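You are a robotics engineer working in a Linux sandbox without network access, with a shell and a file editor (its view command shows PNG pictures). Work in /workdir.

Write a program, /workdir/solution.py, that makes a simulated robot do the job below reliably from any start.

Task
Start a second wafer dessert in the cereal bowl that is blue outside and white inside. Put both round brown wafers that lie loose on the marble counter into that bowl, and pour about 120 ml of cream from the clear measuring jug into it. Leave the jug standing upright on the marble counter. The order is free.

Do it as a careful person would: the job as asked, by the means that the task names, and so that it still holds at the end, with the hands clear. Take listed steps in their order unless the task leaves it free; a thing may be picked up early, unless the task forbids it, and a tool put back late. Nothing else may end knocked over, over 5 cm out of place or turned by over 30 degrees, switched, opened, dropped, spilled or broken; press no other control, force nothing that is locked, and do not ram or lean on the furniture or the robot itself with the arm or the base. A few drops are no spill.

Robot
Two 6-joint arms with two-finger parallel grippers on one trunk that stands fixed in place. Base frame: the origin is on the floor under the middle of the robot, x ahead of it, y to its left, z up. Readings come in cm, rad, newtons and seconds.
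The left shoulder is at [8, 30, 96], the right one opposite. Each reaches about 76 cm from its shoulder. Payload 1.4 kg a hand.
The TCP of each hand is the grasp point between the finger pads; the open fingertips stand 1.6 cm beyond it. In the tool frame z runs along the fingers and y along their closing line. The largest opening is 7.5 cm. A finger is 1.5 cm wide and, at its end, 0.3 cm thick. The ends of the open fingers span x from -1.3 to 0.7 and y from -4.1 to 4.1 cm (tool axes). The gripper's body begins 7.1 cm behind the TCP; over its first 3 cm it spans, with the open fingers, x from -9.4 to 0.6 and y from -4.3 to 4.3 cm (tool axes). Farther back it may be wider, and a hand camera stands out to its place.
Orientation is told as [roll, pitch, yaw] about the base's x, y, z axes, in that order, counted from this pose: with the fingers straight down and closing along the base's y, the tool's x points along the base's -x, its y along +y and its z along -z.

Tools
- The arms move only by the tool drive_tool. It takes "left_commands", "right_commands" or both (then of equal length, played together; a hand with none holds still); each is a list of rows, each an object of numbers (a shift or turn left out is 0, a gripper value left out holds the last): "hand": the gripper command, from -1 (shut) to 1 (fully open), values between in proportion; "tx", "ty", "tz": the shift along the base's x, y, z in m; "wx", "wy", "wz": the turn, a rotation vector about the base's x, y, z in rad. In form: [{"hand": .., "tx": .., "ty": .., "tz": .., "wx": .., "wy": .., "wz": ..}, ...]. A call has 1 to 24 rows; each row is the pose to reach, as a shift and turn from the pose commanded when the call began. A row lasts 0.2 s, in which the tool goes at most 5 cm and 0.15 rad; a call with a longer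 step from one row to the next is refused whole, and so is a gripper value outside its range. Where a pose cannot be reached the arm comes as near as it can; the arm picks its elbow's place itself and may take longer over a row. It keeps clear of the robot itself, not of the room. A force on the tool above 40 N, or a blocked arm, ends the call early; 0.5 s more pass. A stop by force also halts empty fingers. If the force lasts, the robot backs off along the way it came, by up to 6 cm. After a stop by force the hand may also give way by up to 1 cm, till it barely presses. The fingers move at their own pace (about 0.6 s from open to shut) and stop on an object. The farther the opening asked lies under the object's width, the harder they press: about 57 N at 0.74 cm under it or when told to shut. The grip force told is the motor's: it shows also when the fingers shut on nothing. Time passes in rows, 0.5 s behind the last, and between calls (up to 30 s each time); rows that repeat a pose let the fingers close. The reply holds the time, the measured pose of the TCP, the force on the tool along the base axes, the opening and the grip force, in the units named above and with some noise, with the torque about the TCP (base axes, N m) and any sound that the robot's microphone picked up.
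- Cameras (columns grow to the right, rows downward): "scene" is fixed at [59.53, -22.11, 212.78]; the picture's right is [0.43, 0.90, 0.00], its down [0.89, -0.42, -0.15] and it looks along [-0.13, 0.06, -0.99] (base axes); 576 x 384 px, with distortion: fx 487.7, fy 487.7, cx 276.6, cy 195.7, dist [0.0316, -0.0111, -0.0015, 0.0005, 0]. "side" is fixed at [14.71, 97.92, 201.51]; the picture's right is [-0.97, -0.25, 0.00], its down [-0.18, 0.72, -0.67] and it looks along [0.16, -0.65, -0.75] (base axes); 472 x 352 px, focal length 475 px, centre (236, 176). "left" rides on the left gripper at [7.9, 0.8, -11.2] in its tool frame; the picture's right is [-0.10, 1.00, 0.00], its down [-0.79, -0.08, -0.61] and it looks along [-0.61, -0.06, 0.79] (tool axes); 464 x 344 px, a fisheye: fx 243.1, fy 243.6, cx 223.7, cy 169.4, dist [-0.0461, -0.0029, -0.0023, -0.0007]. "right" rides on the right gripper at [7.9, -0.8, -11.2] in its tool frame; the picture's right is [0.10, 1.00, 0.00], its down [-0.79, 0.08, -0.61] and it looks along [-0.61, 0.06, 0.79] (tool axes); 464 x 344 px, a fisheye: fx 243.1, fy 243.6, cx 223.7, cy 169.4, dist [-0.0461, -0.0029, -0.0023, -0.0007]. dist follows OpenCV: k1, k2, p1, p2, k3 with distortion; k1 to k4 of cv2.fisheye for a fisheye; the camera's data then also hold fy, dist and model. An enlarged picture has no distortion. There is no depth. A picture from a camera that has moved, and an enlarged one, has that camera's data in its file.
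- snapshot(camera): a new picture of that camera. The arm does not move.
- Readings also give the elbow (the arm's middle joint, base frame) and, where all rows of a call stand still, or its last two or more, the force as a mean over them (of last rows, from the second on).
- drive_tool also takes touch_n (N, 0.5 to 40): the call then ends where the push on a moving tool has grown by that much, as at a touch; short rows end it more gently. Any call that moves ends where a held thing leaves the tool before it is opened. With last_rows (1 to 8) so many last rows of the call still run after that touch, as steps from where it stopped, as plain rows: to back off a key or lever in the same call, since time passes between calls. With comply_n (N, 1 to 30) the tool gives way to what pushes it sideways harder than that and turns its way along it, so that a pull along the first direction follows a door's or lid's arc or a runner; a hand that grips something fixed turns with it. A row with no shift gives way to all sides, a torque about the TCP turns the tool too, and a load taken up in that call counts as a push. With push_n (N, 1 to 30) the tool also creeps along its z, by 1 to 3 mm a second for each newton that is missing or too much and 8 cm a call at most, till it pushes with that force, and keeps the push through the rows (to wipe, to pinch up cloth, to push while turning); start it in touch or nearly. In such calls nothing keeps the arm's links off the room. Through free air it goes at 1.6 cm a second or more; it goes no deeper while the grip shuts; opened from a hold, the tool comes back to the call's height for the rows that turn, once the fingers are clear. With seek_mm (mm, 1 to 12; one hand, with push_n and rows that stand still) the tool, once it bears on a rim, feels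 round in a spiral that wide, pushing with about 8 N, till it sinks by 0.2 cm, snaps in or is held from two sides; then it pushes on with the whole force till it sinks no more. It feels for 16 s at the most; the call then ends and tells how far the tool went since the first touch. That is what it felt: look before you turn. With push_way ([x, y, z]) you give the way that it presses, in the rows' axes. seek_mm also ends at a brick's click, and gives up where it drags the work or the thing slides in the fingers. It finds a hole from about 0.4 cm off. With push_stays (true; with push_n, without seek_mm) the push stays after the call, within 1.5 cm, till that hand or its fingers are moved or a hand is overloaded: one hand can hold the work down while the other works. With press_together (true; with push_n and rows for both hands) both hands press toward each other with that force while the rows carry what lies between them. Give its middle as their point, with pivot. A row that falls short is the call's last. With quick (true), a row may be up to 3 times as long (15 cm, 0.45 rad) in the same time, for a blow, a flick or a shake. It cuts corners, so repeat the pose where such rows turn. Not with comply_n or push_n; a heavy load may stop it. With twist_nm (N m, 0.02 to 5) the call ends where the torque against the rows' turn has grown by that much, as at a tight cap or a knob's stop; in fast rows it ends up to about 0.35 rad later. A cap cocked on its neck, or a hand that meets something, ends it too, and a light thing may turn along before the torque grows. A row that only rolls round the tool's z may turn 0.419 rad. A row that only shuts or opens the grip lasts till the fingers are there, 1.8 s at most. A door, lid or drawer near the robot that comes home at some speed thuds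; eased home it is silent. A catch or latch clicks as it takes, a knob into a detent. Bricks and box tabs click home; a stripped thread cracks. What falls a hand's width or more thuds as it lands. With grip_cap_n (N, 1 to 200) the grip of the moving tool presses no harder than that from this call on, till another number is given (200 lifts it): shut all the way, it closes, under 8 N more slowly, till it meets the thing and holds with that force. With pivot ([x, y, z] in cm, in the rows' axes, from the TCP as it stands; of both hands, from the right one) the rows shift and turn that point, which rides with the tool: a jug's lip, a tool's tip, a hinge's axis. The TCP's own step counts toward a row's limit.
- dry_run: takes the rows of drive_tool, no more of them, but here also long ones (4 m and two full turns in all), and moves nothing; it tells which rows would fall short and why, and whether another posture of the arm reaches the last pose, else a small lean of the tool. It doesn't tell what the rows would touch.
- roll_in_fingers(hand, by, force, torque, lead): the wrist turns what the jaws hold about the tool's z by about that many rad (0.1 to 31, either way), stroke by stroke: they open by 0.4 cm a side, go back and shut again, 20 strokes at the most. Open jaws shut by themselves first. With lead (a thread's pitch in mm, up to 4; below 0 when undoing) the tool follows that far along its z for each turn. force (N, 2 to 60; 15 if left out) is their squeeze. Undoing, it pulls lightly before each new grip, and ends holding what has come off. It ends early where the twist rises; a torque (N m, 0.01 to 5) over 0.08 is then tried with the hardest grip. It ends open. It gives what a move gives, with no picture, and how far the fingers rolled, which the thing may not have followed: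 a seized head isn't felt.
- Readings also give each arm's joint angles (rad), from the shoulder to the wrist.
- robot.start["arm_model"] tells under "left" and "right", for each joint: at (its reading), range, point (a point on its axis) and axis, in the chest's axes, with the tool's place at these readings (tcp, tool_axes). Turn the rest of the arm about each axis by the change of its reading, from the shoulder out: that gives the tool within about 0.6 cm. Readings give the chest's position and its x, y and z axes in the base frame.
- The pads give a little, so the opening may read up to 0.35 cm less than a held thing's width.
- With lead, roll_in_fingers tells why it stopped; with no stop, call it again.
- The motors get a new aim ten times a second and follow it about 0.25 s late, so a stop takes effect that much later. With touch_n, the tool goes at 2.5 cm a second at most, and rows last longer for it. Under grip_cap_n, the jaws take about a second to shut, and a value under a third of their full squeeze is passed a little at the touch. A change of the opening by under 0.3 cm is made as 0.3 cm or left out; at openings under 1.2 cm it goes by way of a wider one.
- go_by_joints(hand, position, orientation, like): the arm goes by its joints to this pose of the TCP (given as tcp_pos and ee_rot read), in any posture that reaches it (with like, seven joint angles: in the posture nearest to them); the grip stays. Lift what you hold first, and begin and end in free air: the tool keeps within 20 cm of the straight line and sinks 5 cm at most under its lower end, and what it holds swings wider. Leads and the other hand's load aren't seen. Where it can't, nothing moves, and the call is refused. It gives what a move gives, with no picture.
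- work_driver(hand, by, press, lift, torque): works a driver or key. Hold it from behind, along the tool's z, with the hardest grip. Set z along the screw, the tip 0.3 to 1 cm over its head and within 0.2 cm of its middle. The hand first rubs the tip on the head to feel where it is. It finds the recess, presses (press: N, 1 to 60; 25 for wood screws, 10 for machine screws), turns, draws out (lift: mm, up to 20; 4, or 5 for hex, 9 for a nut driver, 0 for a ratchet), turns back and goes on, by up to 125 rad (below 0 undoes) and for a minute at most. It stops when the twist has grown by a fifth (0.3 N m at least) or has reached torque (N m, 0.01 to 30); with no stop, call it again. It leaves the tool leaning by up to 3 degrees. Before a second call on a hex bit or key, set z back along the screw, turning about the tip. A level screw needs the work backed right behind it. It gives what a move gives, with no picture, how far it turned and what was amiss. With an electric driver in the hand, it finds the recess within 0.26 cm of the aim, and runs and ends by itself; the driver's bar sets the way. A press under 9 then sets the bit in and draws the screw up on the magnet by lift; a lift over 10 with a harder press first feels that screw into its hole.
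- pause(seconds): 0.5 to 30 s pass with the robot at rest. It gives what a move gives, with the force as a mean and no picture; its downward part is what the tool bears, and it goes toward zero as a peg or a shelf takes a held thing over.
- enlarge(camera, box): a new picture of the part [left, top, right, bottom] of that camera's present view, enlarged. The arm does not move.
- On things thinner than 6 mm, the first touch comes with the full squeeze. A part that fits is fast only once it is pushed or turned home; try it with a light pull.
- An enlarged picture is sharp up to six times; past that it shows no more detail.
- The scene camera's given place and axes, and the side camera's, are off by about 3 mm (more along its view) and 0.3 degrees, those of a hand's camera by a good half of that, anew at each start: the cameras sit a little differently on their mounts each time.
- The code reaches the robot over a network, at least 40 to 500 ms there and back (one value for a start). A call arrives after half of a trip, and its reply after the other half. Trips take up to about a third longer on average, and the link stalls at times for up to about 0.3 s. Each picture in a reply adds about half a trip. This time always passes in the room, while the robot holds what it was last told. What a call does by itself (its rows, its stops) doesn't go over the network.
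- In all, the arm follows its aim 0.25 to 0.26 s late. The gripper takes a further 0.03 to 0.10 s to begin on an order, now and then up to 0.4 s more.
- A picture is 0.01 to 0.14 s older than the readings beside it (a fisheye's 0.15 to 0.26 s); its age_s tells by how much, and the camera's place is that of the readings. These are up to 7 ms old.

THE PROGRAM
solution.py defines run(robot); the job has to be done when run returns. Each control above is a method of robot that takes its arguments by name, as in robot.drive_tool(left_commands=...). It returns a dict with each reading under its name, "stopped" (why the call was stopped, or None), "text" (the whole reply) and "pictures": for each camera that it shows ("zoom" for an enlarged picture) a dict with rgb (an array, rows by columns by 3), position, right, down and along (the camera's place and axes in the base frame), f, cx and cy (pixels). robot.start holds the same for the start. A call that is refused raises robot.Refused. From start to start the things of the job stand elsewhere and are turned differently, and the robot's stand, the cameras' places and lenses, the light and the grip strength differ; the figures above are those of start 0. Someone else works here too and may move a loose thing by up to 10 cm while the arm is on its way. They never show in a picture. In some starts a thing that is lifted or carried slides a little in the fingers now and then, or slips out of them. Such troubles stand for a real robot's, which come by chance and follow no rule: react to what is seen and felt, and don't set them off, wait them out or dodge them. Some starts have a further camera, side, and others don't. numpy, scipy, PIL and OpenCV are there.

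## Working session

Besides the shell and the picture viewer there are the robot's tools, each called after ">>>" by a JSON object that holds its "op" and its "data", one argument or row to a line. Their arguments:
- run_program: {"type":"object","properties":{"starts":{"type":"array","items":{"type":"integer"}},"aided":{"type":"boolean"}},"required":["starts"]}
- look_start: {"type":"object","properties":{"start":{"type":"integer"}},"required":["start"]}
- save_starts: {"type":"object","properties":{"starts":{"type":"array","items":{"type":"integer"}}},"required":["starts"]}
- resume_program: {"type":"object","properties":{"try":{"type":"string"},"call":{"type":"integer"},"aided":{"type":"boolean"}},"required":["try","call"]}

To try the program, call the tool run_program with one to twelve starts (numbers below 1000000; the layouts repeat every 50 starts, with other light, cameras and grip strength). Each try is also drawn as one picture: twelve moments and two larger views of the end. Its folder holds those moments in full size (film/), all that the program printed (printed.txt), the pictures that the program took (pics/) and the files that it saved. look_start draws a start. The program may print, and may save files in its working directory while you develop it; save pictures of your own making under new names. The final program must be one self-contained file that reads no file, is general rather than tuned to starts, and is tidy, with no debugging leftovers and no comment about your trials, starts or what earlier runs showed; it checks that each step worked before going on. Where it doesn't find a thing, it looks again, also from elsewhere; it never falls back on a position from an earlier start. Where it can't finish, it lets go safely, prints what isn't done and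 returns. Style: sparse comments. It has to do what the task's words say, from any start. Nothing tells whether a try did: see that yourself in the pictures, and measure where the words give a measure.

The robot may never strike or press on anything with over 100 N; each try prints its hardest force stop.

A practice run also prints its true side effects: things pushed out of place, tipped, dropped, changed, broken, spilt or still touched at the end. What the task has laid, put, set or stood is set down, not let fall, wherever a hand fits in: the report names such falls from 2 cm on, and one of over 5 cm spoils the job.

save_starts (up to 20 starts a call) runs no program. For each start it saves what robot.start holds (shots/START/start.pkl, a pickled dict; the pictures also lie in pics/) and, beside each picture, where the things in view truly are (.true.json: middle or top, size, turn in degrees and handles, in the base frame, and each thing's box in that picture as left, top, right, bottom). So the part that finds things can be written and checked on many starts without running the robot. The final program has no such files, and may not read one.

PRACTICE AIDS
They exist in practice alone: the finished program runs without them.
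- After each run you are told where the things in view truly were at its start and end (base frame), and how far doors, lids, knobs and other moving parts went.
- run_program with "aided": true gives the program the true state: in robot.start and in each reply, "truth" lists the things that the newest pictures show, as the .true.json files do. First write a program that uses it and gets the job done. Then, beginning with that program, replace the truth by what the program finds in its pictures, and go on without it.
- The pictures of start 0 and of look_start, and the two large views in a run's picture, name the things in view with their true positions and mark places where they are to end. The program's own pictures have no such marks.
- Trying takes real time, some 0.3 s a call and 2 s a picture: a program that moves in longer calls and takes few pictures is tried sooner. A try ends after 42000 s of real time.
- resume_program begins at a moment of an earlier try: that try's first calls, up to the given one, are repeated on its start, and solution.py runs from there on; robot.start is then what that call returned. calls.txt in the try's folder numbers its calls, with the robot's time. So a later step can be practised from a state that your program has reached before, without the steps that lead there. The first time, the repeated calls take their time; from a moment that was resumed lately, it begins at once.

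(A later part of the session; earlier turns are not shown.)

```bash
cd /workdir; cat src/f_jug.py src/g_pour.py src/h_job.py dev/debug.py
```

```text
RIM_OPENING = 4.5
RIM_GRIP = 25
BAR_OPENING = 3.6
CARRY_HEIGHT = 3.5
HEADROOM = 1.6
JUG_LOWER = JUG_BODY[(JUG_BODY[:, 2] < 11) & (JUG_BODY[:, 0] < 6)]


def by_handle(pitch):
    """The hand in the jug's frame, with the handle's bar between its fingertips."""
    y, z = (np.interp(pitch, rad([62, 70, 77]), part) for part in ([-0.8, -0.4, -0.1], [7.3, 7.4, 8.0]))
    return Pose([JUG_BAR, y, z], aim(np.pi / 2, pitch))


def before_handle(hand):
    """Far enough back and up for the hand's camera to look down on the cream."""
    back = backed(hand, 7.0)
    return back.moved((11.0 - back(HAND_CAMERA)[2]) * UP)


def by_rim(a, way, pitch):
    """The hand in the jug's frame, with the wall between its fingertips."""
    return Pose(ring(5.8, JUG_RIM - 0.4, a), aim(a + way * np.pi / 2, pitch))


def over_jug(hand):
    return backed(hand, 5).moved(4 * UP)


def pouring(bowl, azimuth, tilt):
    """The jug's pose at this tilt, low and clear of the counter and of the bowl."""
    short = np.interp(tilt, rad([0, 32]), [9.5, 2.8])
    past_rim = BOWL_RIM + 0.4 + (7.45 - short + 0.85 / np.cos(tilt)) / np.tan(tilt + 0.066)
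    past_counter = CARRY_HEIGHT + JUG_RIM * np.cos(tilt) - 2.1 * np.sin(tilt)
    R = tipped(azimuth, tilt)
    height = max(past_rim, past_counter, BOWL_RIM + 2.8) + np.interp(tilt, rad([0, 40]), [0, HEADROOM])
    return Pose(bowl - short * heading(azimuth) + height * UP - R @ JUG_LIP, R)


def round_bowl(bowl, a, b):
    """Upright poses from a to b that keep their distance from the bowl."""
    swing, by = wrap(bearing(b.p - bowl) - bearing(a.p - bowl)), wrap(b.yaw - a.yaw)
    poses = []
    for share in np.linspace(0, 1, 2 + int(max(norm(b.p - a.p) / 1.5, abs(by) / 0.06))):
        p = bowl + heading(bearing(a.p - bowl) + swing * share) * (gap(a.p, bowl) * (1 - share) + gap(b.p, bowl) * share)
        poses.append(Pose([*p[:2], a.p[2] + (b.p[2] - a.p[2]) * share], about_z(a.yaw + by * share)))
    return poses


def plan_pour(scene):
    """The arm, grasp and spout azimuth for the pour, and how the jug has to stand for that grasp."""
    bowl, plans = scene.bowl(BOWL_BODY), []
    room = min(2, apart(scene.jug(JUG_BODY), bowl) - 0.1)
    azimuths = rad(np.arange(20, 116, 5))
    stands = [scene.jug.moved([0, shift, 0], rad(by) * UP) for shift in (0, 4, 8, -4) for by in range(-180, 180, 10)]
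    stands = [jug for jug in stands if np.sin(jug.yaw) < 0.3 and apart(jug(JUG_BODY), bowl) > room]
    effort = np.array([1.5 * (shift + by > 0.01) + 0.15 * shift + 0.4 * by for shift, by in map(scene.jug.off, stands)])
    for arm in scene.arms:
        for pitch in rad([62, 70, 77]):
            hand = by_handle(pitch)
            paths = [[pouring(scene.bowl.p, azimuth, rad(tilt)) * hand for tilt in (0, 25, 45, 60, 78)] for azimuth in azimuths]
            pours = scene.merits(arm, paths, 1.0, bowl) - 0.5 * np.abs(azimuths - rad(85))
            paths = [[jug * hand, jug * backed(hand, 4), jug * before_handle(hand), (jug * hand).moved(4 * UP)] for jug in stands]
            picks = scene.merits(arm, paths, BAR_OPENING, bowl) - effort
            plans.append((pours.max() + picks.max() - pitch, arm, hand, azimuths[pours.argmax()], stands[picks.argmax()]))
    note("pour plans", [(p[0], p[1].side, np.degrees(p[3]), np.degrees(p[4].yaw), p[4].p[1] - scene.jug.p[1]) for p in plans])
    merit, *plan = max(plans, key=lambda plan: plan[0])
    if merit == -np.inf:
        raise Trouble("no hand can pour from the jug into the bowl")
    return plan


def plan_swivel(scene, goal):
    """The arm, its pinch on the jug's rim, and the jug's poses while it is turned toward goal."""
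    bowl, short, plans = scene.bowl(BOWL_BODY), wrap(goal.yaw - scene.jug.yaw), []
    room = min(1.5, apart(scene.jug(JUG_BODY), bowl) - 0.1)
    hands = [by_rim(rad(side * a), way, rad(pitch)) for a in range(45, 136, 15) for side in (1, -1)
             for way in (1, -1) for pitch in range(15, 61, 9)]
    for by in (short, short - np.copysign(2 * np.pi, short)):
        shares = np.linspace(0, 1, 2 + int(abs(by) / rad(15)))
        jugs = [scene.jug.moved((goal.p - scene.jug.p) * share, UP * by * share) for share in shares]
        if min(apart(jug(JUG_BODY), bowl) for jug in jugs) < room:
            continue
        paths = [[jug * hand, jug * over_jug(hand)] for hand in hands for jug in jugs]
        # Other things stand on the counter's far side, so the hand keeps to the near one.
        depth = hand_at([path[0] for path in paths], RIM_OPENING)[0][..., 0].max(1) - scene.jug.p[0]
        for arm in scene.arms:
            merits = scene.merits(arm, paths, RIM_OPENING, bowl) - np.where(depth > 10, np.inf, 0.1 * np.maximum(depth - 4, 0))
            merits = np.minimum.accumulate(merits.reshape(len(hands), -1), axis=1)
            merits = (merits + 5 * shares - abs(by) + 1.5 * (shares == 1))[:, 1:]
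            i, j = np.unravel_index(merits.argmax(), merits.shape)
            plans.append((merits[i, j], arm, hands[i], jugs[:j + 2]))
    note("strokes", [(p[0], p[1].side, p[2].p, np.degrees(np.arccos(-p[2].R[2, 2])), np.degrees(p[3][-1].yaw)) for p in plans])
    if all(plan[0] == -np.inf for plan in plans):
        raise Trouble("the jug can't be turned")
    return max(plans, key=lambda plan: plan[0])[1:]


def swivel(scene, goal):
    """Turns the jug on the counter by its rim, so that its handle can be taken."""
    arm, hand, jugs = plan_swivel(scene, goal)
    jug = scene.jug
    arm.travel(jug * over_jug(hand), scene.things(), RIM_OPENING)
    for hover, near, search in ((over_jug(hand), 0.8, 3.0), (hand.moved(3.2 * UP), 0.4, 1.2)):
        arm.settle(jug * hover, near)
        jug, shares, _ = scene.sight(arm, jug_top, jug, FROM_HAND, search)
        if np.mean(shares) < 0.45:
            raise Trouble("the jug isn't where it was seen")
    try:
        for height in (2.4, 1.0, 0):
            arm.settle(jug * hand.moved(height * UP), 0.35, tries=2)
        slack = arm.lead
        arm.grip(0, grip_cap_n=RIM_GRIP)
        note("rim", arm.width, arm.read("finger_force"))
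        held = scene.jug.inverse() * arm.pose
        way = [pose for a, b in zip(jugs, jugs[1:]) for pose in line(a * held, b * held, 0.7, 0.07)]
        for i in range(0, len(way), 6):
            if not 0.1 < arm.width < 1.5:
                raise Trouble("the jug's rim isn't held")
            reached = arm.follow(way[i:i + 6])
            note("stroke", arm.pose.p - way[i:i + 6][-1].p, np.degrees(turn_of(arm.pose.R @ way[i:i + 6][-1].R.T)), arm.width, arm.lead)
            scene.jug = arm.pose * held.inverse()
            if not reached:
                break
        arm.command(line(arm.aimed, arm.pose.plus(slack), 0.5, 0.04))
    finally:
        arm.grip(RIM_OPENING)
        arm.glide(arm.pose.moved(3.5 * UP), over_jug(arm.pose), step=1.2)


PORTION = 120
LOAD_SAG = np.array([0, -0.06, 0])
ONSET = rad(3.2)


class Pour:
    """Takes the jug by its handle, pours from it and stands it back.

    The soft wrist leans more than it reads. That sag, about the jug's heading, is taken from the cream's surface.
    """

    def __init__(self, scene, arm, hand, azimuth, poured):
        self.scene, self.rig, self.arm, self.hand, self.azimuth = scene, scene.rig, arm, hand, azimuth
        self.before = self.metered = self.by_level = poured
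        self.grip, self.sag, self.bowl_shows = hand.inverse(), np.zeros(3), True
        self.stand = self.offset = self.slack = self.volume = None

    @staticmethod
    def frame(jug):
        return about_z(bearing(jug.R[:, 1]) - np.pi / 2)

    @property
    def jug(self):
        tool = self.arm.pose
        return tool.moved(rotation=self.frame(tool * self.grip) @ self.sag) * self.grip

    @property
    def bowl(self):
        return self.scene.bowl.p + self.offset

    def tool(self, jug):
        return (jug * self.grip.inverse()).moved(rotation=-self.frame(jug) @ self.sag)

    def level(self, up, gain=1.0):
        """Corrects the sag by the true upward way in the jug's frame."""
        self.sag = self.sag + gain * np.cross(self.jug.R @ up, UP) @ self.frame(self.jug)

    def held(self):
        return 0.6 < self.arm.width < 1.5

    def check_hold(self, goal):
        if not self.held():
            raise Trouble("the jug has slipped out")
        if np.any(self.arm.pose.off(goal) > (4.5, 0.2)):
            raise Trouble("the jug doesn't follow its way")

    def go(self, jugs, swing=0.04):
        for i in range(0, len(jugs), 4):
            stops = [self.tool(jug) for jug in jugs[i:i + 4]]
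            self.arm.glide(*stops, step=1.0, swing=swing)
            note("go", self.arm.pose.p - stops[-1].p, np.degrees(turn_of(self.arm.pose.R @ stops[-1].R.T)), self.arm.width, self.arm.lead[:3], lag(self.arm))
            self.check_hold(stops[-1])

    def sight(self, expected, search):
        jug, shares, view = self.scene.sight(self.arm, jug_from_aside, expected, [2, 2, 2, 0.07, 0.07, 0.06], search)
        if np.mean(shares[:3]) < 0.4:
            raise Trouble("the jug isn't where it was seen")
        return jug, view

    def take(self):
        arm, hand = self.arm, self.hand
        arm.settle(self.scene.jug * before_handle(hand), 0.9)
        jug, view = self.sight(self.scene.jug, 3.0)
        self.volume, sure = standing_volume(view, jug)
        note("U0", self.volume, sure)
        if sure < 0.08:
            raise Trouble("the cream in the jug doesn't show")
        arm.settle(jug * backed(hand, 4.2), 0.3)
        jug, _ = self.sight(jug, 1.0)
        for back in (3.0, 1.5, 0):
            arm.settle(jug * backed(hand, back), 0.35, tries=2, step=0.7)
            note("approach", back, jug.inverse()(arm.pose.p) - backed(hand, back).p)
        self.grip = arm.pose.inverse() * self.sight(jug, 1.0)[0]
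        self.level(UP)
        self.stand, self.slack = self.jug, (arm.lead, self.sag)
        self.offset = self.stand.p - self.scene.jug.p
        arm.grip(0, grip_cap_n=200)
        note("bar", arm.width, arm.read("finger_force"), "offset", self.offset, "sag", np.degrees(self.sag))
        if not self.held() or not self.check_grip() or norm(self.grip.inverse().p - hand.p) > 1.5:
            raise Trouble("the jug's handle isn't held well")

    def check_grip(self):
        """Measures how the jug sits in the fingers. Gives the view, or None if the jug doesn't show well."""
        jug = self.arm.pose * self.grip
        view = self.rig.close_look(self.arm.side, jug(JUG_LOWER), 1)
        for search in (0.8, 2.5):
            found, shares = fit(view, jug_in_hand, jug, [1, 1, 1, 0.06, 0.06, 0.06], search)
            note("grip", (found.inverse() * self.arm.pose).p, np.degrees(turn_of(found.R.T @ jug.R)), np.array(shares))
            if np.mean(shares[:3]) > 0.5:
                self.grip = self.arm.pose.inverse() * found
                return view

    def check_bowl(self):
        before = self.scene.bowl
        self.scene.find_bowl()
        if gap(before.p, self.scene.bowl.p) > 1.5:
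            raise Trouble("the bowl has been moved")

    def lift(self):
        self.sag = self.sag + LOAD_SAG
        goal = self.stand.moved(CARRY_HEIGHT * UP)
        for _ in range(8):
            self.go([self.jug.toward(goal, 0.8)])
            if self.jug.p[2] > goal.p[2] - 1.0:
                return
        raise Trouble("the jug doesn't come off the counter")

    def read_jug(self, volume, span, lean, gain):
        """What the tilted jug holds, by the hand camera."""
        view = self.check_grip()
        if not view:
            return np.nan
        up, volume, sure = gauge(view, self.arm.pose * self.grip, self.jug.R[2], volume, span, lean)
        note("J", np.degrees(self.jug.lean), np.degrees(np.arccos(up[2])), np.degrees(up[1]), volume, sure)
        if sure < 0.08:
            return np.nan
        self.level(up, gain)
        return volume

    def read_bowl(self):
        """What the bowl holds, by the scene camera, as long as the arm doesn't hide it."""
        if not self.bowl_shows:
            return np.nan
        view = self.rig.close_look("scene", self.scene.bowl.p + 4 * UP, 8.5)
        bowl, share = fit_bowl(view, self.scene.bowl.p)
        if share < 0.3 or gap(bowl.p, self.scene.bowl.p) > 1.5:
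            self.bowl_shows = False
            self.check_bowl()
            return np.nan
        level, sure = bowl_level(view, bowl)
        note("B", level, sure, share, bowl.p)
        return content(BOWL_INSIDE, level + 0.1) * (level > 1.05) if sure > 0.09 else np.nan

    def tilt_by(self, step):
        """Small steps use up the headroom, so that only the wrist has to move."""
        arm, jug = self.arm, self.jug
        now, then = (pouring(self.bowl, self.azimuth, jug.lean + by) for by in (0, step))
        if step > rad(2) or jug.p[2] < now.p[2] - HEADROOM - 0.6:
            return self.go([now.toward(then, share) for share in (0.5, 1)])
        way = self.tool(now).way_to(self.tool(then))
        way[:3] = (way[:3] + 0.3 * (now(JUG_LIP) - jug(JUG_LIP))) * [1, 1, 0]
        arm.creep(way)
        self.check_hold(self.tool(then))

    def meter(self):
        """Tilts the jug by small steps till the portion is in the bowl."""
        brim = brimming_tilt(self.volume)
        limit = brimming_tilt(self.volume + self.before - PORTION) + ONSET + rad(4)
        self.go([pouring(self.bowl, self.azimuth, tilt) for tilt in np.linspace(0, brim - rad(9), 17)[1:]])
        self.read_jug(self.volume - 12, 0.2, 0.1, 1.0)
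        dry, history, rate = [], [], 0.0
        for _ in range(70):
            wanted = np.interp(PORTION - self.metered, [15, 60], [3.5, 7.0])
            self.tilt_by(max(0.5 * (brim + rad(1) - self.jug.lean), rad(np.clip(0.085 * (2 * wanted - rate), 0, 0.9))))
            left = self.read_jug(self.volume - 12 + self.before - self.metered, 0.6, 0.03, 0.3)
            if left > 0 and self.jug.lean < brim + rad(1.5):
                dry.append(left)
            by_jug = self.before + 0.88 * (np.median(dry or [self.volume - 12]) - left)
            # Running cream slopes, so the tilt counts with the sag from before it ran.
            if self.metered < self.before + 12:
                sag = self.sag[1]
            tilt = self.jug.lean + self.sag[1] - sag
            up = tipped(0, tilt - ONSET)[2]
            by_tilt = self.before + max(0, self.volume - cream_volume(up, JUG_LIP @ up))
            # The first of these that the others bear out counts.
            guesses = [self.read_bowl(), by_jug, by_tilt]
            middle = np.nanmedian(guesses)
            history.append((self.rig.state["clock"], next((v for v in guesses if abs(v - middle) < 28), middle)))
            if len(history) > 3:
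                times, amounts = np.transpose(history[-4:])
                rate, self.metered = np.polyfit(times - times[-1], amounts, 1)
                rate, self.by_level = np.clip(rate, 0, 15), np.nan
            note("P", np.degrees(self.jug.lean), "B", guesses[0], "J", by_jug, "T", by_tilt, "=", self.metered, "rate", rate, "lip", self.jug(JUG_LIP) - self.bowl, "sag", np.degrees(self.sag), "lead", self.arm.lead[2], lag(self.arm))
            if self.metered + 1.6 * rate > PORTION - 1 or tilt > limit:
                break

    def right_jug(self):
        if self.jug.lean > 0.2:
            self.go([pouring(self.bowl, self.azimuth, tilt) for tilt in np.arange(0, self.jug.lean - 0.05, 0.07)[::-1]], 0.075)

    def carry_back(self):
        ahead, aside, _ = self.stand.p - self.bowl
        clear = np.sqrt(max(14.0 ** 2 - ahead ** 2, aside ** 2))
        goal = self.stand.moved([0, np.copysign(clear, aside) - aside, CARRY_HEIGHT])
        self.check_grip()
        self.go(round_bowl(self.bowl, self.jug.moved((goal.p - self.jug.p)[2] * UP), goal))

    def lower(self):
        self.check_grip()
        place = Pose([*self.jug.p[:2], self.stand.p[2]], self.frame(self.jug))
        self.go([place.moved(1.5 * UP)])
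        lead, self.sag = self.slack
        goal = self.tool(place)
        self.arm.command(line(self.arm.aimed, goal.plus(lead), 0.5, 0.02))
        for _ in range(3):
            note("down", self.arm.pose.p - goal.p, np.degrees(turn_of(self.arm.pose.R @ goal.R.T)))
            if self.arm.pose.p[2] > goal.p[2] + 0.3:
                self.arm.glide(goal, step=0.4, swing=0.02)

    def put_back(self):
        for stage in (self.right_jug, self.carry_back, self.lower):
            for _ in range(3):
                try:
                    if self.held():
                        stage()
                    break
                except Trouble as trouble:
                    print(f"While the jug is put back, {trouble}.")

    def let_go(self):
        jug = self.arm.pose * self.grip
        self.arm.grip(BAR_OPENING)
        self.arm.glide(backed(self.arm.pose, 4), jug * before_handle(self.hand), step=1.0)
        return jug

    def run(self):
        self.arm.travel(self.scene.jug * before_handle(self.hand), self.scene.things(), BAR_OPENING)
        lifted = False
        try:
            self.take()
            self.check_bowl()
            lifted = True
            self.lift()
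            self.check_grip()
            self.go(round_bowl(self.bowl, self.stand.moved(CARRY_HEIGHT * UP), pouring(self.bowl, self.azimuth, 0)))
            self.check_grip()
            self.check_bowl()
            self.meter()
        finally:
            if lifted:
                self.put_back()
            jug = self.let_go()
        jug, view = self.sight(jug, 2.0)
        volume, sure = standing_volume(view, jug)
        note("U1", volume, sure, "POURED", self.volume - volume)
        if sure > 0.08:
            self.by_level = self.before + self.volume - volume


class Job:
    def __init__(self, robot):
        self.scene = Scene(Rig(robot))
        self.laid, self.pour = 0, None
        self.wafer_tries, self.pour_tries = 8, 10

    @property
    def poured(self):
        """The middle one of what was metered, what the jug has lost and what the bowl shows."""
        return np.nanmedian([self.pour.metered, self.pour.by_level, self.scene.cream]) if self.pour else 0.0

    def raise_hands(self):
        for arm in self.scene.arms:
            clear = arm.pose.moved([-3, 0, 0])
            arm.glide(clear, clear.moved(max(0, COUNTER + 10 - clear.p[2]) * UP), step=3.0)

    def step(self):
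        """Does the next thing that is due. Tells whether there was one."""
        scene = self.scene
        scene.survey(wafers_due=self.laid < 2 and self.wafer_tries > 0)
        note("state", self.laid, self.poured, [self.pour.metered, self.pour.by_level, scene.cream] if self.pour else "")
        if self.wafer_tries > 0 and scene.wafers and (self.laid < 2 or scene.wafers_in_bowl < 1.6):
            self.wafer_tries -= 1
            WaferMove(scene, scene.wafers[self.wafer_tries % len(scene.wafers) - 1]).run()
            self.laid += 1
        elif self.pour_tries > 0 and self.poured < PORTION - 13:
            if self.wafer_tries > 0:
                self.laid = max(self.laid, round(scene.wafers_in_bowl))
            self.wafer_tries, self.pour_tries = 0, self.pour_tries - 1
            arm, hand, azimuth, stand = plan_pour(scene)
            if max(stand.off(scene.jug)) > 0.01:
                swivel(scene, stand)
            else:
                self.pour = Pour(scene, arm, hand, azimuth, self.poured)
                self.pour.run()
        else:
            return False
        return True

    def work(self):
        self.raise_hands()
        last, repeats = None, 0
        for _ in range(30):
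            try:
                if repeats == 5 or not self.step():
                    break
                last, repeats = None, 0
            except Trouble as trouble:
                print(f"A step failed: {trouble}.")
                last, repeats = str(trouble), repeats + 1 if str(trouble) == last else 0
        self.report(jug_seen=repeats < 5)

    def report(self, jug_seen):
        if self.laid < 2:
            print(f"Not done: only {self.laid} of the two wafers got into the bowl.")
        if abs(self.poured - PORTION) > 20:
            print(f"Not done: the bowl holds about {self.poured:.0f} ml of cream.")
        if not jug_seen:
            print("Not confirmed: that the jug stands upright on the counter.")


def run(robot):
    Job(robot).work()


# ---- dev only ----
import re as _re
np.set_printoptions(precision=2, suppress=True, linewidth=200)
_rig = []
_log = open("log.txt", "w")
def _fmt(a):
    if isinstance(a, (float, np.floating)): return f"{a:.2f}"
    if isinstance(a, (list, tuple)): return "[" + " ".join(_fmt(x) for x in a) + "]"
    return str(a)
_print = print
def note(*a):
    r = _rig[0]
    _print(f"#{r.n} t{r.state['clock']:.0f}", *map(_fmt, a), file=_log, flush=True)
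def print(*a):
    _print(*a); note("PRINT", *a)
_init, _call = Rig.__init__, Rig.call
def _i(self, robot):
    _rig[:] = [self]; self.n = 0; self.last = {}; _init(self, robot)
def _c(self, name, **k):
    r = _call(self, name, **k); self.n += 1
    if name == "drive_tool":
        odd = [l for l in r["text"].splitlines() if not _re.match(r"\s*(clock|left_|right_|chest|truth|\[|\w+ joints allow)", l)]
        rows = len(k.get("left_commands") or k.get("right_commands"))
        if r["stopped"] or len(odd) > 1 or (odd and len(odd[0]) > 40): note("TEXT", rows, "stopped" if r["stopped"] else "", " | ".join(odd)[:400])
    seen = {}
    for t in r.get("truth", []):
        if t["name"] in ("vanilla wafer", "cereal bowl", "measuring jug") and (t["name"] != "vanilla wafer" or t["centre"][0] < 76):
            seen.setdefault(t["name"], []).append(t)
    for n, ts in seen.items():
        for t in ts:
            key = np.r_[t["centre"], t.get("tilt", 0) / 5, (t.get("yaw", 0) / 10 if "jug" in n else 0)]
            old = self.last.setdefault(n, [])
            if not any(np.abs(key - o).max() < 0.25 for o in old[-6:]):
                old.append(key); note("      TRUE", n.split()[1], t["centre"], "yaw", t.get("yaw"), "tilt", t.get("tilt"))
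    return r
Rig.__init__, Rig.call = _i, _c

def lag(arm):
    def exact(pose):
        q = arm.joints.copy()
        for _ in range(8):
            p, R, places, axes = arm.chain.forward(q[None])
            J = np.concatenate([np.cross(axes[0], p[0] - places[0]), axes[0]], -1).T
            q += np.linalg.solve(J, Pose(p[0], R[0]).way_to(pose))
        return q
    return "dq" + str(np.round(1000 * (exact(arm.aimed) - exact(arm.pose))[1:4]).astype(int)) + " q2 %.3f" % arm.joints[1]
```

```bash
cd /workdir; cat dev/bare.py dev/x11.py dev/x10.py; ls runs
```

```text
def bare(robot, layout):
    import pickle
    st = pickle.load(open(f"/workdir/shots/{layout}/start.pkl", "rb"))
    now = dict(robot.start)
    class R:
        start = st; Refused = robot.Refused
        def __getattr__(s, n): return getattr(robot, n)
    rig = Rig(R()); rig.state.update(now)
    for a in rig.arms.values(): a.aimed = a.pose
    return rig
def run(robot):
    rig = bare(robot, 7); arm = rig.arms["left"]
    arm.aimed = arm.pose.moved([-0.21, -0.13, -1.0], [0.018, 0.037, 0.01])
    def exact(pose, q):
        q = q.copy()
        for _ in range(8):
            p, R, places, axes = arm.chain.forward(q[None])
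            J = np.concatenate([np.cross(axes[0], p[0] - places[0]), axes[0]], -1).T
            q += np.linalg.solve(J, Pose(p[0], R[0]).way_to(pose))
        return q
    S = dict(qc=exact(arm.aimed, arm.joints))
    def now(): return exact(arm.pose, arm.joints)
    def to(*qs, tag=""):
        poses, qc, lag0 = [], S["qc"], S["qc"] - now()
        for q in qs:
            n = max(1, int(np.abs(q - qc).max() / 0.035))
            poses += arm.chain.poses(np.linspace(qc, q, n + 1)[1:]); qc = q
        try:
            arm.command(poses); S["qc"] = qc
            note(tag, "ok", "lead", arm.lead[2], np.round(1000 * (qc - now())).astype(int), "q", np.round(1000 * now()).astype(int), arm.read("ft_force"))
            return True
        except Trouble as t:
            S["qc"] = qc - np.array([0.003, -0.05, -0.03, -0.088, 0, -0.034]); arm.aimed = arm.chain.poses(S["qc"][None])[0]
            note(tag, "BLOCK", np.round(1000 * now()).astype(int))
            if not S.get("shown"): S["shown"] = 1; note(rig.state["text"])
            return False
    goal = exact(arm.pose.moved(9 * UP), now())
    mid = np.array([0.003, -0.035, -0.028, -0.088, 0, -0.034]); e = np.eye(6)
    def centre():
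        for _ in range(4):
            if to(goal + mid - 0.03 * e[1], goal + mid - 0.03 * e[1], goal + mid - 0.015 * e[1], goal + mid, tag="lift"): break
        to(S["qc"], tag="rest")
    centre()
    for k in range(6):
        r = rig.call("snapshot", camera="left"); note("snap", repr(r["clock"]), np.round(1000 * now()).astype(int), arm.read("ft_force"))
    for rep in range(3):
        for name, jig in (("plain", 0 * e[0]), ("j5", 0.02 * e[4]), ("j6", 0.02 * e[5]), ("j1", 0.01 * e[0])):
            for k in range(6):
                q = S["qc"].copy(); q[1] = now()[1] - 0.057
                if not to(q + jig * (-1) ** k, tag=name): break
            centre()
def run(robot):
    rig = bare(robot, 7); arm = rig.arms["left"]
    arm.aimed = arm.pose.moved([-0.21, -0.13, -1.0], [0.018, 0.037, 0.01])
    scene = Scene(rig); scene.bowl = Pose([66.7, 8.5, 90])
    pour = Pour(scene, arm, by_handle(rad(70)), rad(65), 0)
    pour.level(UP); pour.stand, pour.slack = pour.jug, (arm.lead, pour.sag); pour.offset = np.array([-1.73, 0.26, 1.76])
    pour.lift()
    for k in range(3):
        pour.go(round_bowl(pour.bowl, pour.jug, pouring(pour.bowl, pour.azimuth, 0)))
        pour.go([pouring(pour.bowl, pour.azimuth, tilt) for tilt in np.linspace(0, rad(46), 17)[1:]])
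        pour.tilt_by(rad(3)); pour.tilt_by(rad(2.1))
        pour.right_jug(); pour.carry_back()
        pour.go([pour.jug.moved(1.0 * UP)]); pour.go([pour.jug.moved(0.5 * UP)]); pour.go([pour.jug.moved(0.3 * UP)])
        pour.lower(); pour.lift()
    pour.lower()
003_start0
004_start0
005_start2
006_start2
007_start2
008_start2
009_start2
010_start2
011_start0
011_start6
012_start0
013_start0
013_start6
014_start0
014_start1
014_start2
014_start4
015_start1
016_start2
017_start1
017_start16
017_start4
017_start7
018_start7
019_start7
020_start7
021_start4
022_start16
022_start4
023_start7
024_start7
025_start7
026_start4
026_start7
027_start7
028_start7
029_start7
030_start7
031_start7
032_start7
```

```bash
cd /workdir; for r in 030 031 032; do echo == $r; cut -c1-220 runs/${r}_start7/log.txt | head -90; done
```

```text
== 030
#1 t185       TRUE wafer [67.20 7.50 91.60] yaw -15.00 tilt 19
#1 t185       TRUE wafer [68.30 8.80 91.20] yaw 27.00 tilt 0
#1 t185       TRUE bowl [66.40 9.40 93.40] yaw 79.00 tilt 0
#1 t185       TRUE jug [59.00 -15.90 97.60] yaw -170.00 tilt 3
#1 t185 go [-0.32  0.3  -2.35] [1.81 3.79 0.37] 0.96 [ 0.11 -0.43  1.35] dq[ -4 -29   4] q2 0.852
#2 t186       TRUE jug [58.70 -15.70 97.70] yaw -169.00 tilt 5
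#2 t186 go [-0.49  0.38 -2.12] [2.6 4.2 0.6] 0.96 [ 0.6  -0.81  3.48] dq[-19 -34 -49] q2 0.852
#3 t189       TRUE jug [58.90 -15.90 98.90] yaw -169.00 tilt 3
#3 t189 go [-0.23  0.08 -1.08] [1.59 2.49 0.59] 0.96 [ 0.83 -0.89  4.56] dq[-26 -30 -88] q2 0.850
#4 t191       TRUE jug [59.20 -16.40 99.90] yaw -170.00 tilt 1
#4 t191 go [-0.09 -0.08 -0.46] [ 0.57  0.8  -0.35] 0.96 [ 0.92 -0.81  5.02] dq[ -32  -24 -107] q2 0.848
#5 t193 go [ 0.15 -0.2  -0.75] [ 0.05  0.22 -0.08] 0.96 [ 0.77 -0.61  5.77] dq[-43 -30 -93] q2 0.848
#6 t196       TRUE jug [58.90 -14.90 99.90] yaw -161.00 tilt 2
#6 t196 go [ 0.07  0.07 -0.04] [-0.25 -0.42 -0.57] 0.96 [ 0.69 -0.68  5.81] dq[-44 -24 -97] q2 0.731
#7 t199       TRUE jug [58.30 -12.80 100.10] yaw -148.00 tilt 3
#7 t199 go [-0.06 -0.08 -0.04] [-0.25 -0.5  -0.16] 0.96 [ 0.75 -0.59  5.84] dq[-39 -28 -94] q2 0.665
#8 t202       TRUE jug [58.40 -10.80 100.90] yaw -135.00 tilt 5
#8 t202 go [ 0.16 -0.14  0.49] [-0.52 -1.15 -0.42] 0.96 [ 0.59 -0.45  5.35] dq[-36 -22 -90] q2 0.656
#9 t205       TRUE jug [58.30 -8.30 101.60] yaw -122.00 tilt 5
#9 t205 go [-0.19 -0.02  0.82] [-1.03 -1.36 -0.67] 0.96 [ 0.78 -0.44  4.53] dq[-14 -49 -62] q2 0.674
#10 t206       TRUE jug [58.70 -7.20 101.50] yaw -115.00 tilt 5
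#10 t206 go [ 0.12 -0.18  0.55] [-0.67 -0.72 -0.18] 0.96 [ 0.65 -0.26  3.98] dq[-14 -42 -53] q2 0.733
#11 t210       TRUE jug [58.80 -6.50 101.20] yaw -114.00 tilt 6
#11 t210 go [ 0.02 -0.43 -1.29] [0.99 0.84 0.34] 0.96 [0.64 0.18 5.27] dq[-41 -31 -57] q2 0.700
#12 t213       TRUE jug [59.40 -4.80 103.20] yaw -114.00 tilt 18
#12 t213 go [ 0.17 -0.02 -0.35] [0.36 0.86 0.4 ] 0.96 [0.47 0.2  5.62] dq[-41 -31 -70] q2 0.628
#13 t216       TRUE jug [60.20 -3.50 104.70] yaw -113.00 tilt 30
#13 t216 go [ 0.3  -0.04  0.27] [-0.12  0.2   0.33] 0.96 [0.17 0.24 5.34] dq[-42 -18 -83] q2 0.586
#14 t220       TRUE jug [60.00 -3.40 104.80] yaw -113.00 tilt 41
#14 t220 go [ 0.08 -0.02  0.16] [ 0.1  -0.01  0.33] 0.96 [0.09 0.25 5.18] dq[-36 -20 -87] q2 0.552
#15 t222       TRUE jug [60.10 -3.30 104.60] yaw -112.00 tilt 44
#15 t222 go [ 0.09  0.08 -0.13] [-0.05  0.11  0.26] 0.96 [0.   0.17 5.31] dq[-34 -28 -82] q2 0.545
#16 t223 TEXT 2 stopped stops so far: 1 | stopped in row 2 (left hand): the arm was blocked; the commanded pose is now the measured one
#16 t223       TRUE jug [58.80 -2.50 101.40] yaw -106.00 tilt 46
== 031
#1 t185       TRUE wafer [67.20 7.50 91.60] yaw -15.00 tilt 19
#1 t185       TRUE wafer [68.30 8.80 91.20] yaw 27.00 tilt 0
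#1 t185       TRUE bowl [66.40 9.40 93.40] yaw 79.00 tilt 0
#1 t185       TRUE jug [59.00 -15.80 97.60] yaw -170.00 tilt 4
#1 t185 go [-0.41  0.33 -2.27] [2.18 3.96 0.33] 0.96 [ 0.2  -0.46  1.27] dq[ -5 -18 -15] q2 0.853
#2 t186 go [-0.42  0.33 -2.14] [2.38 4.06 0.6 ] 0.96 [ 0.62 -0.79  3.41] dq[-22 -25 -60] q2 0.853
#3 t189       TRUE jug [58.90 -16.00 98.50] yaw -170.00 tilt 3
#3 t189 go [-0.31  0.1  -1.45] [1.61 2.8  0.41] 0.96 [ 0.93 -0.89  4.86] dq[-29 -35 -89] q2 0.850
#4 t191       TRUE jug [59.30 -16.40 99.80] yaw -170.00 tilt 1
#4 t191 go [ 0.12 -0.12 -0.51] [0.43 0.48 0.1 ] 0.96 [ 0.82 -0.77  5.37] dq[-34 -34 -95] q2 0.848
#5 t193       TRUE jug [59.40 -16.60 100.80] yaw -170.00 tilt 1
#5 t193 go [ 0.08 -0.18  0.14] [-0.23 -0.09 -0.11] 0.96 [ 0.73 -0.59  5.23] dq[-38 -23 -96] q2 0.843
#6 t196       TRUE jug [58.90 -14.90 101.00] yaw -161.00 tilt 2
#6 t196 go [-0.02  0.14  0.16] [-0.21 -0.57 -0.81] 0.96 [ 0.75 -0.73  5.07] dq[ -34  -17 -106] q2 0.726
#7 t200 TEXT 13 stopped stops so far: 1 | stopped in row 13 (left hand): the arm was blocked; the commanded pose is now the measured one
#7 t200       TRUE jug [57.10 -12.10 97.60] yaw -147.00 tilt 5
== 032
#1 t189 lift ok lead 4.39 [  5 -12 -58 -72   2 -36] q [ 666  970  419  591  859 -247] [ 0.1  0.4 -4.3]
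#2 t190 rest ok lead 4.34 [  5 -17 -46 -79   1 -35] q [ 665  975  407  598  860 -248] [ 0.   0.6 -2.5]
```

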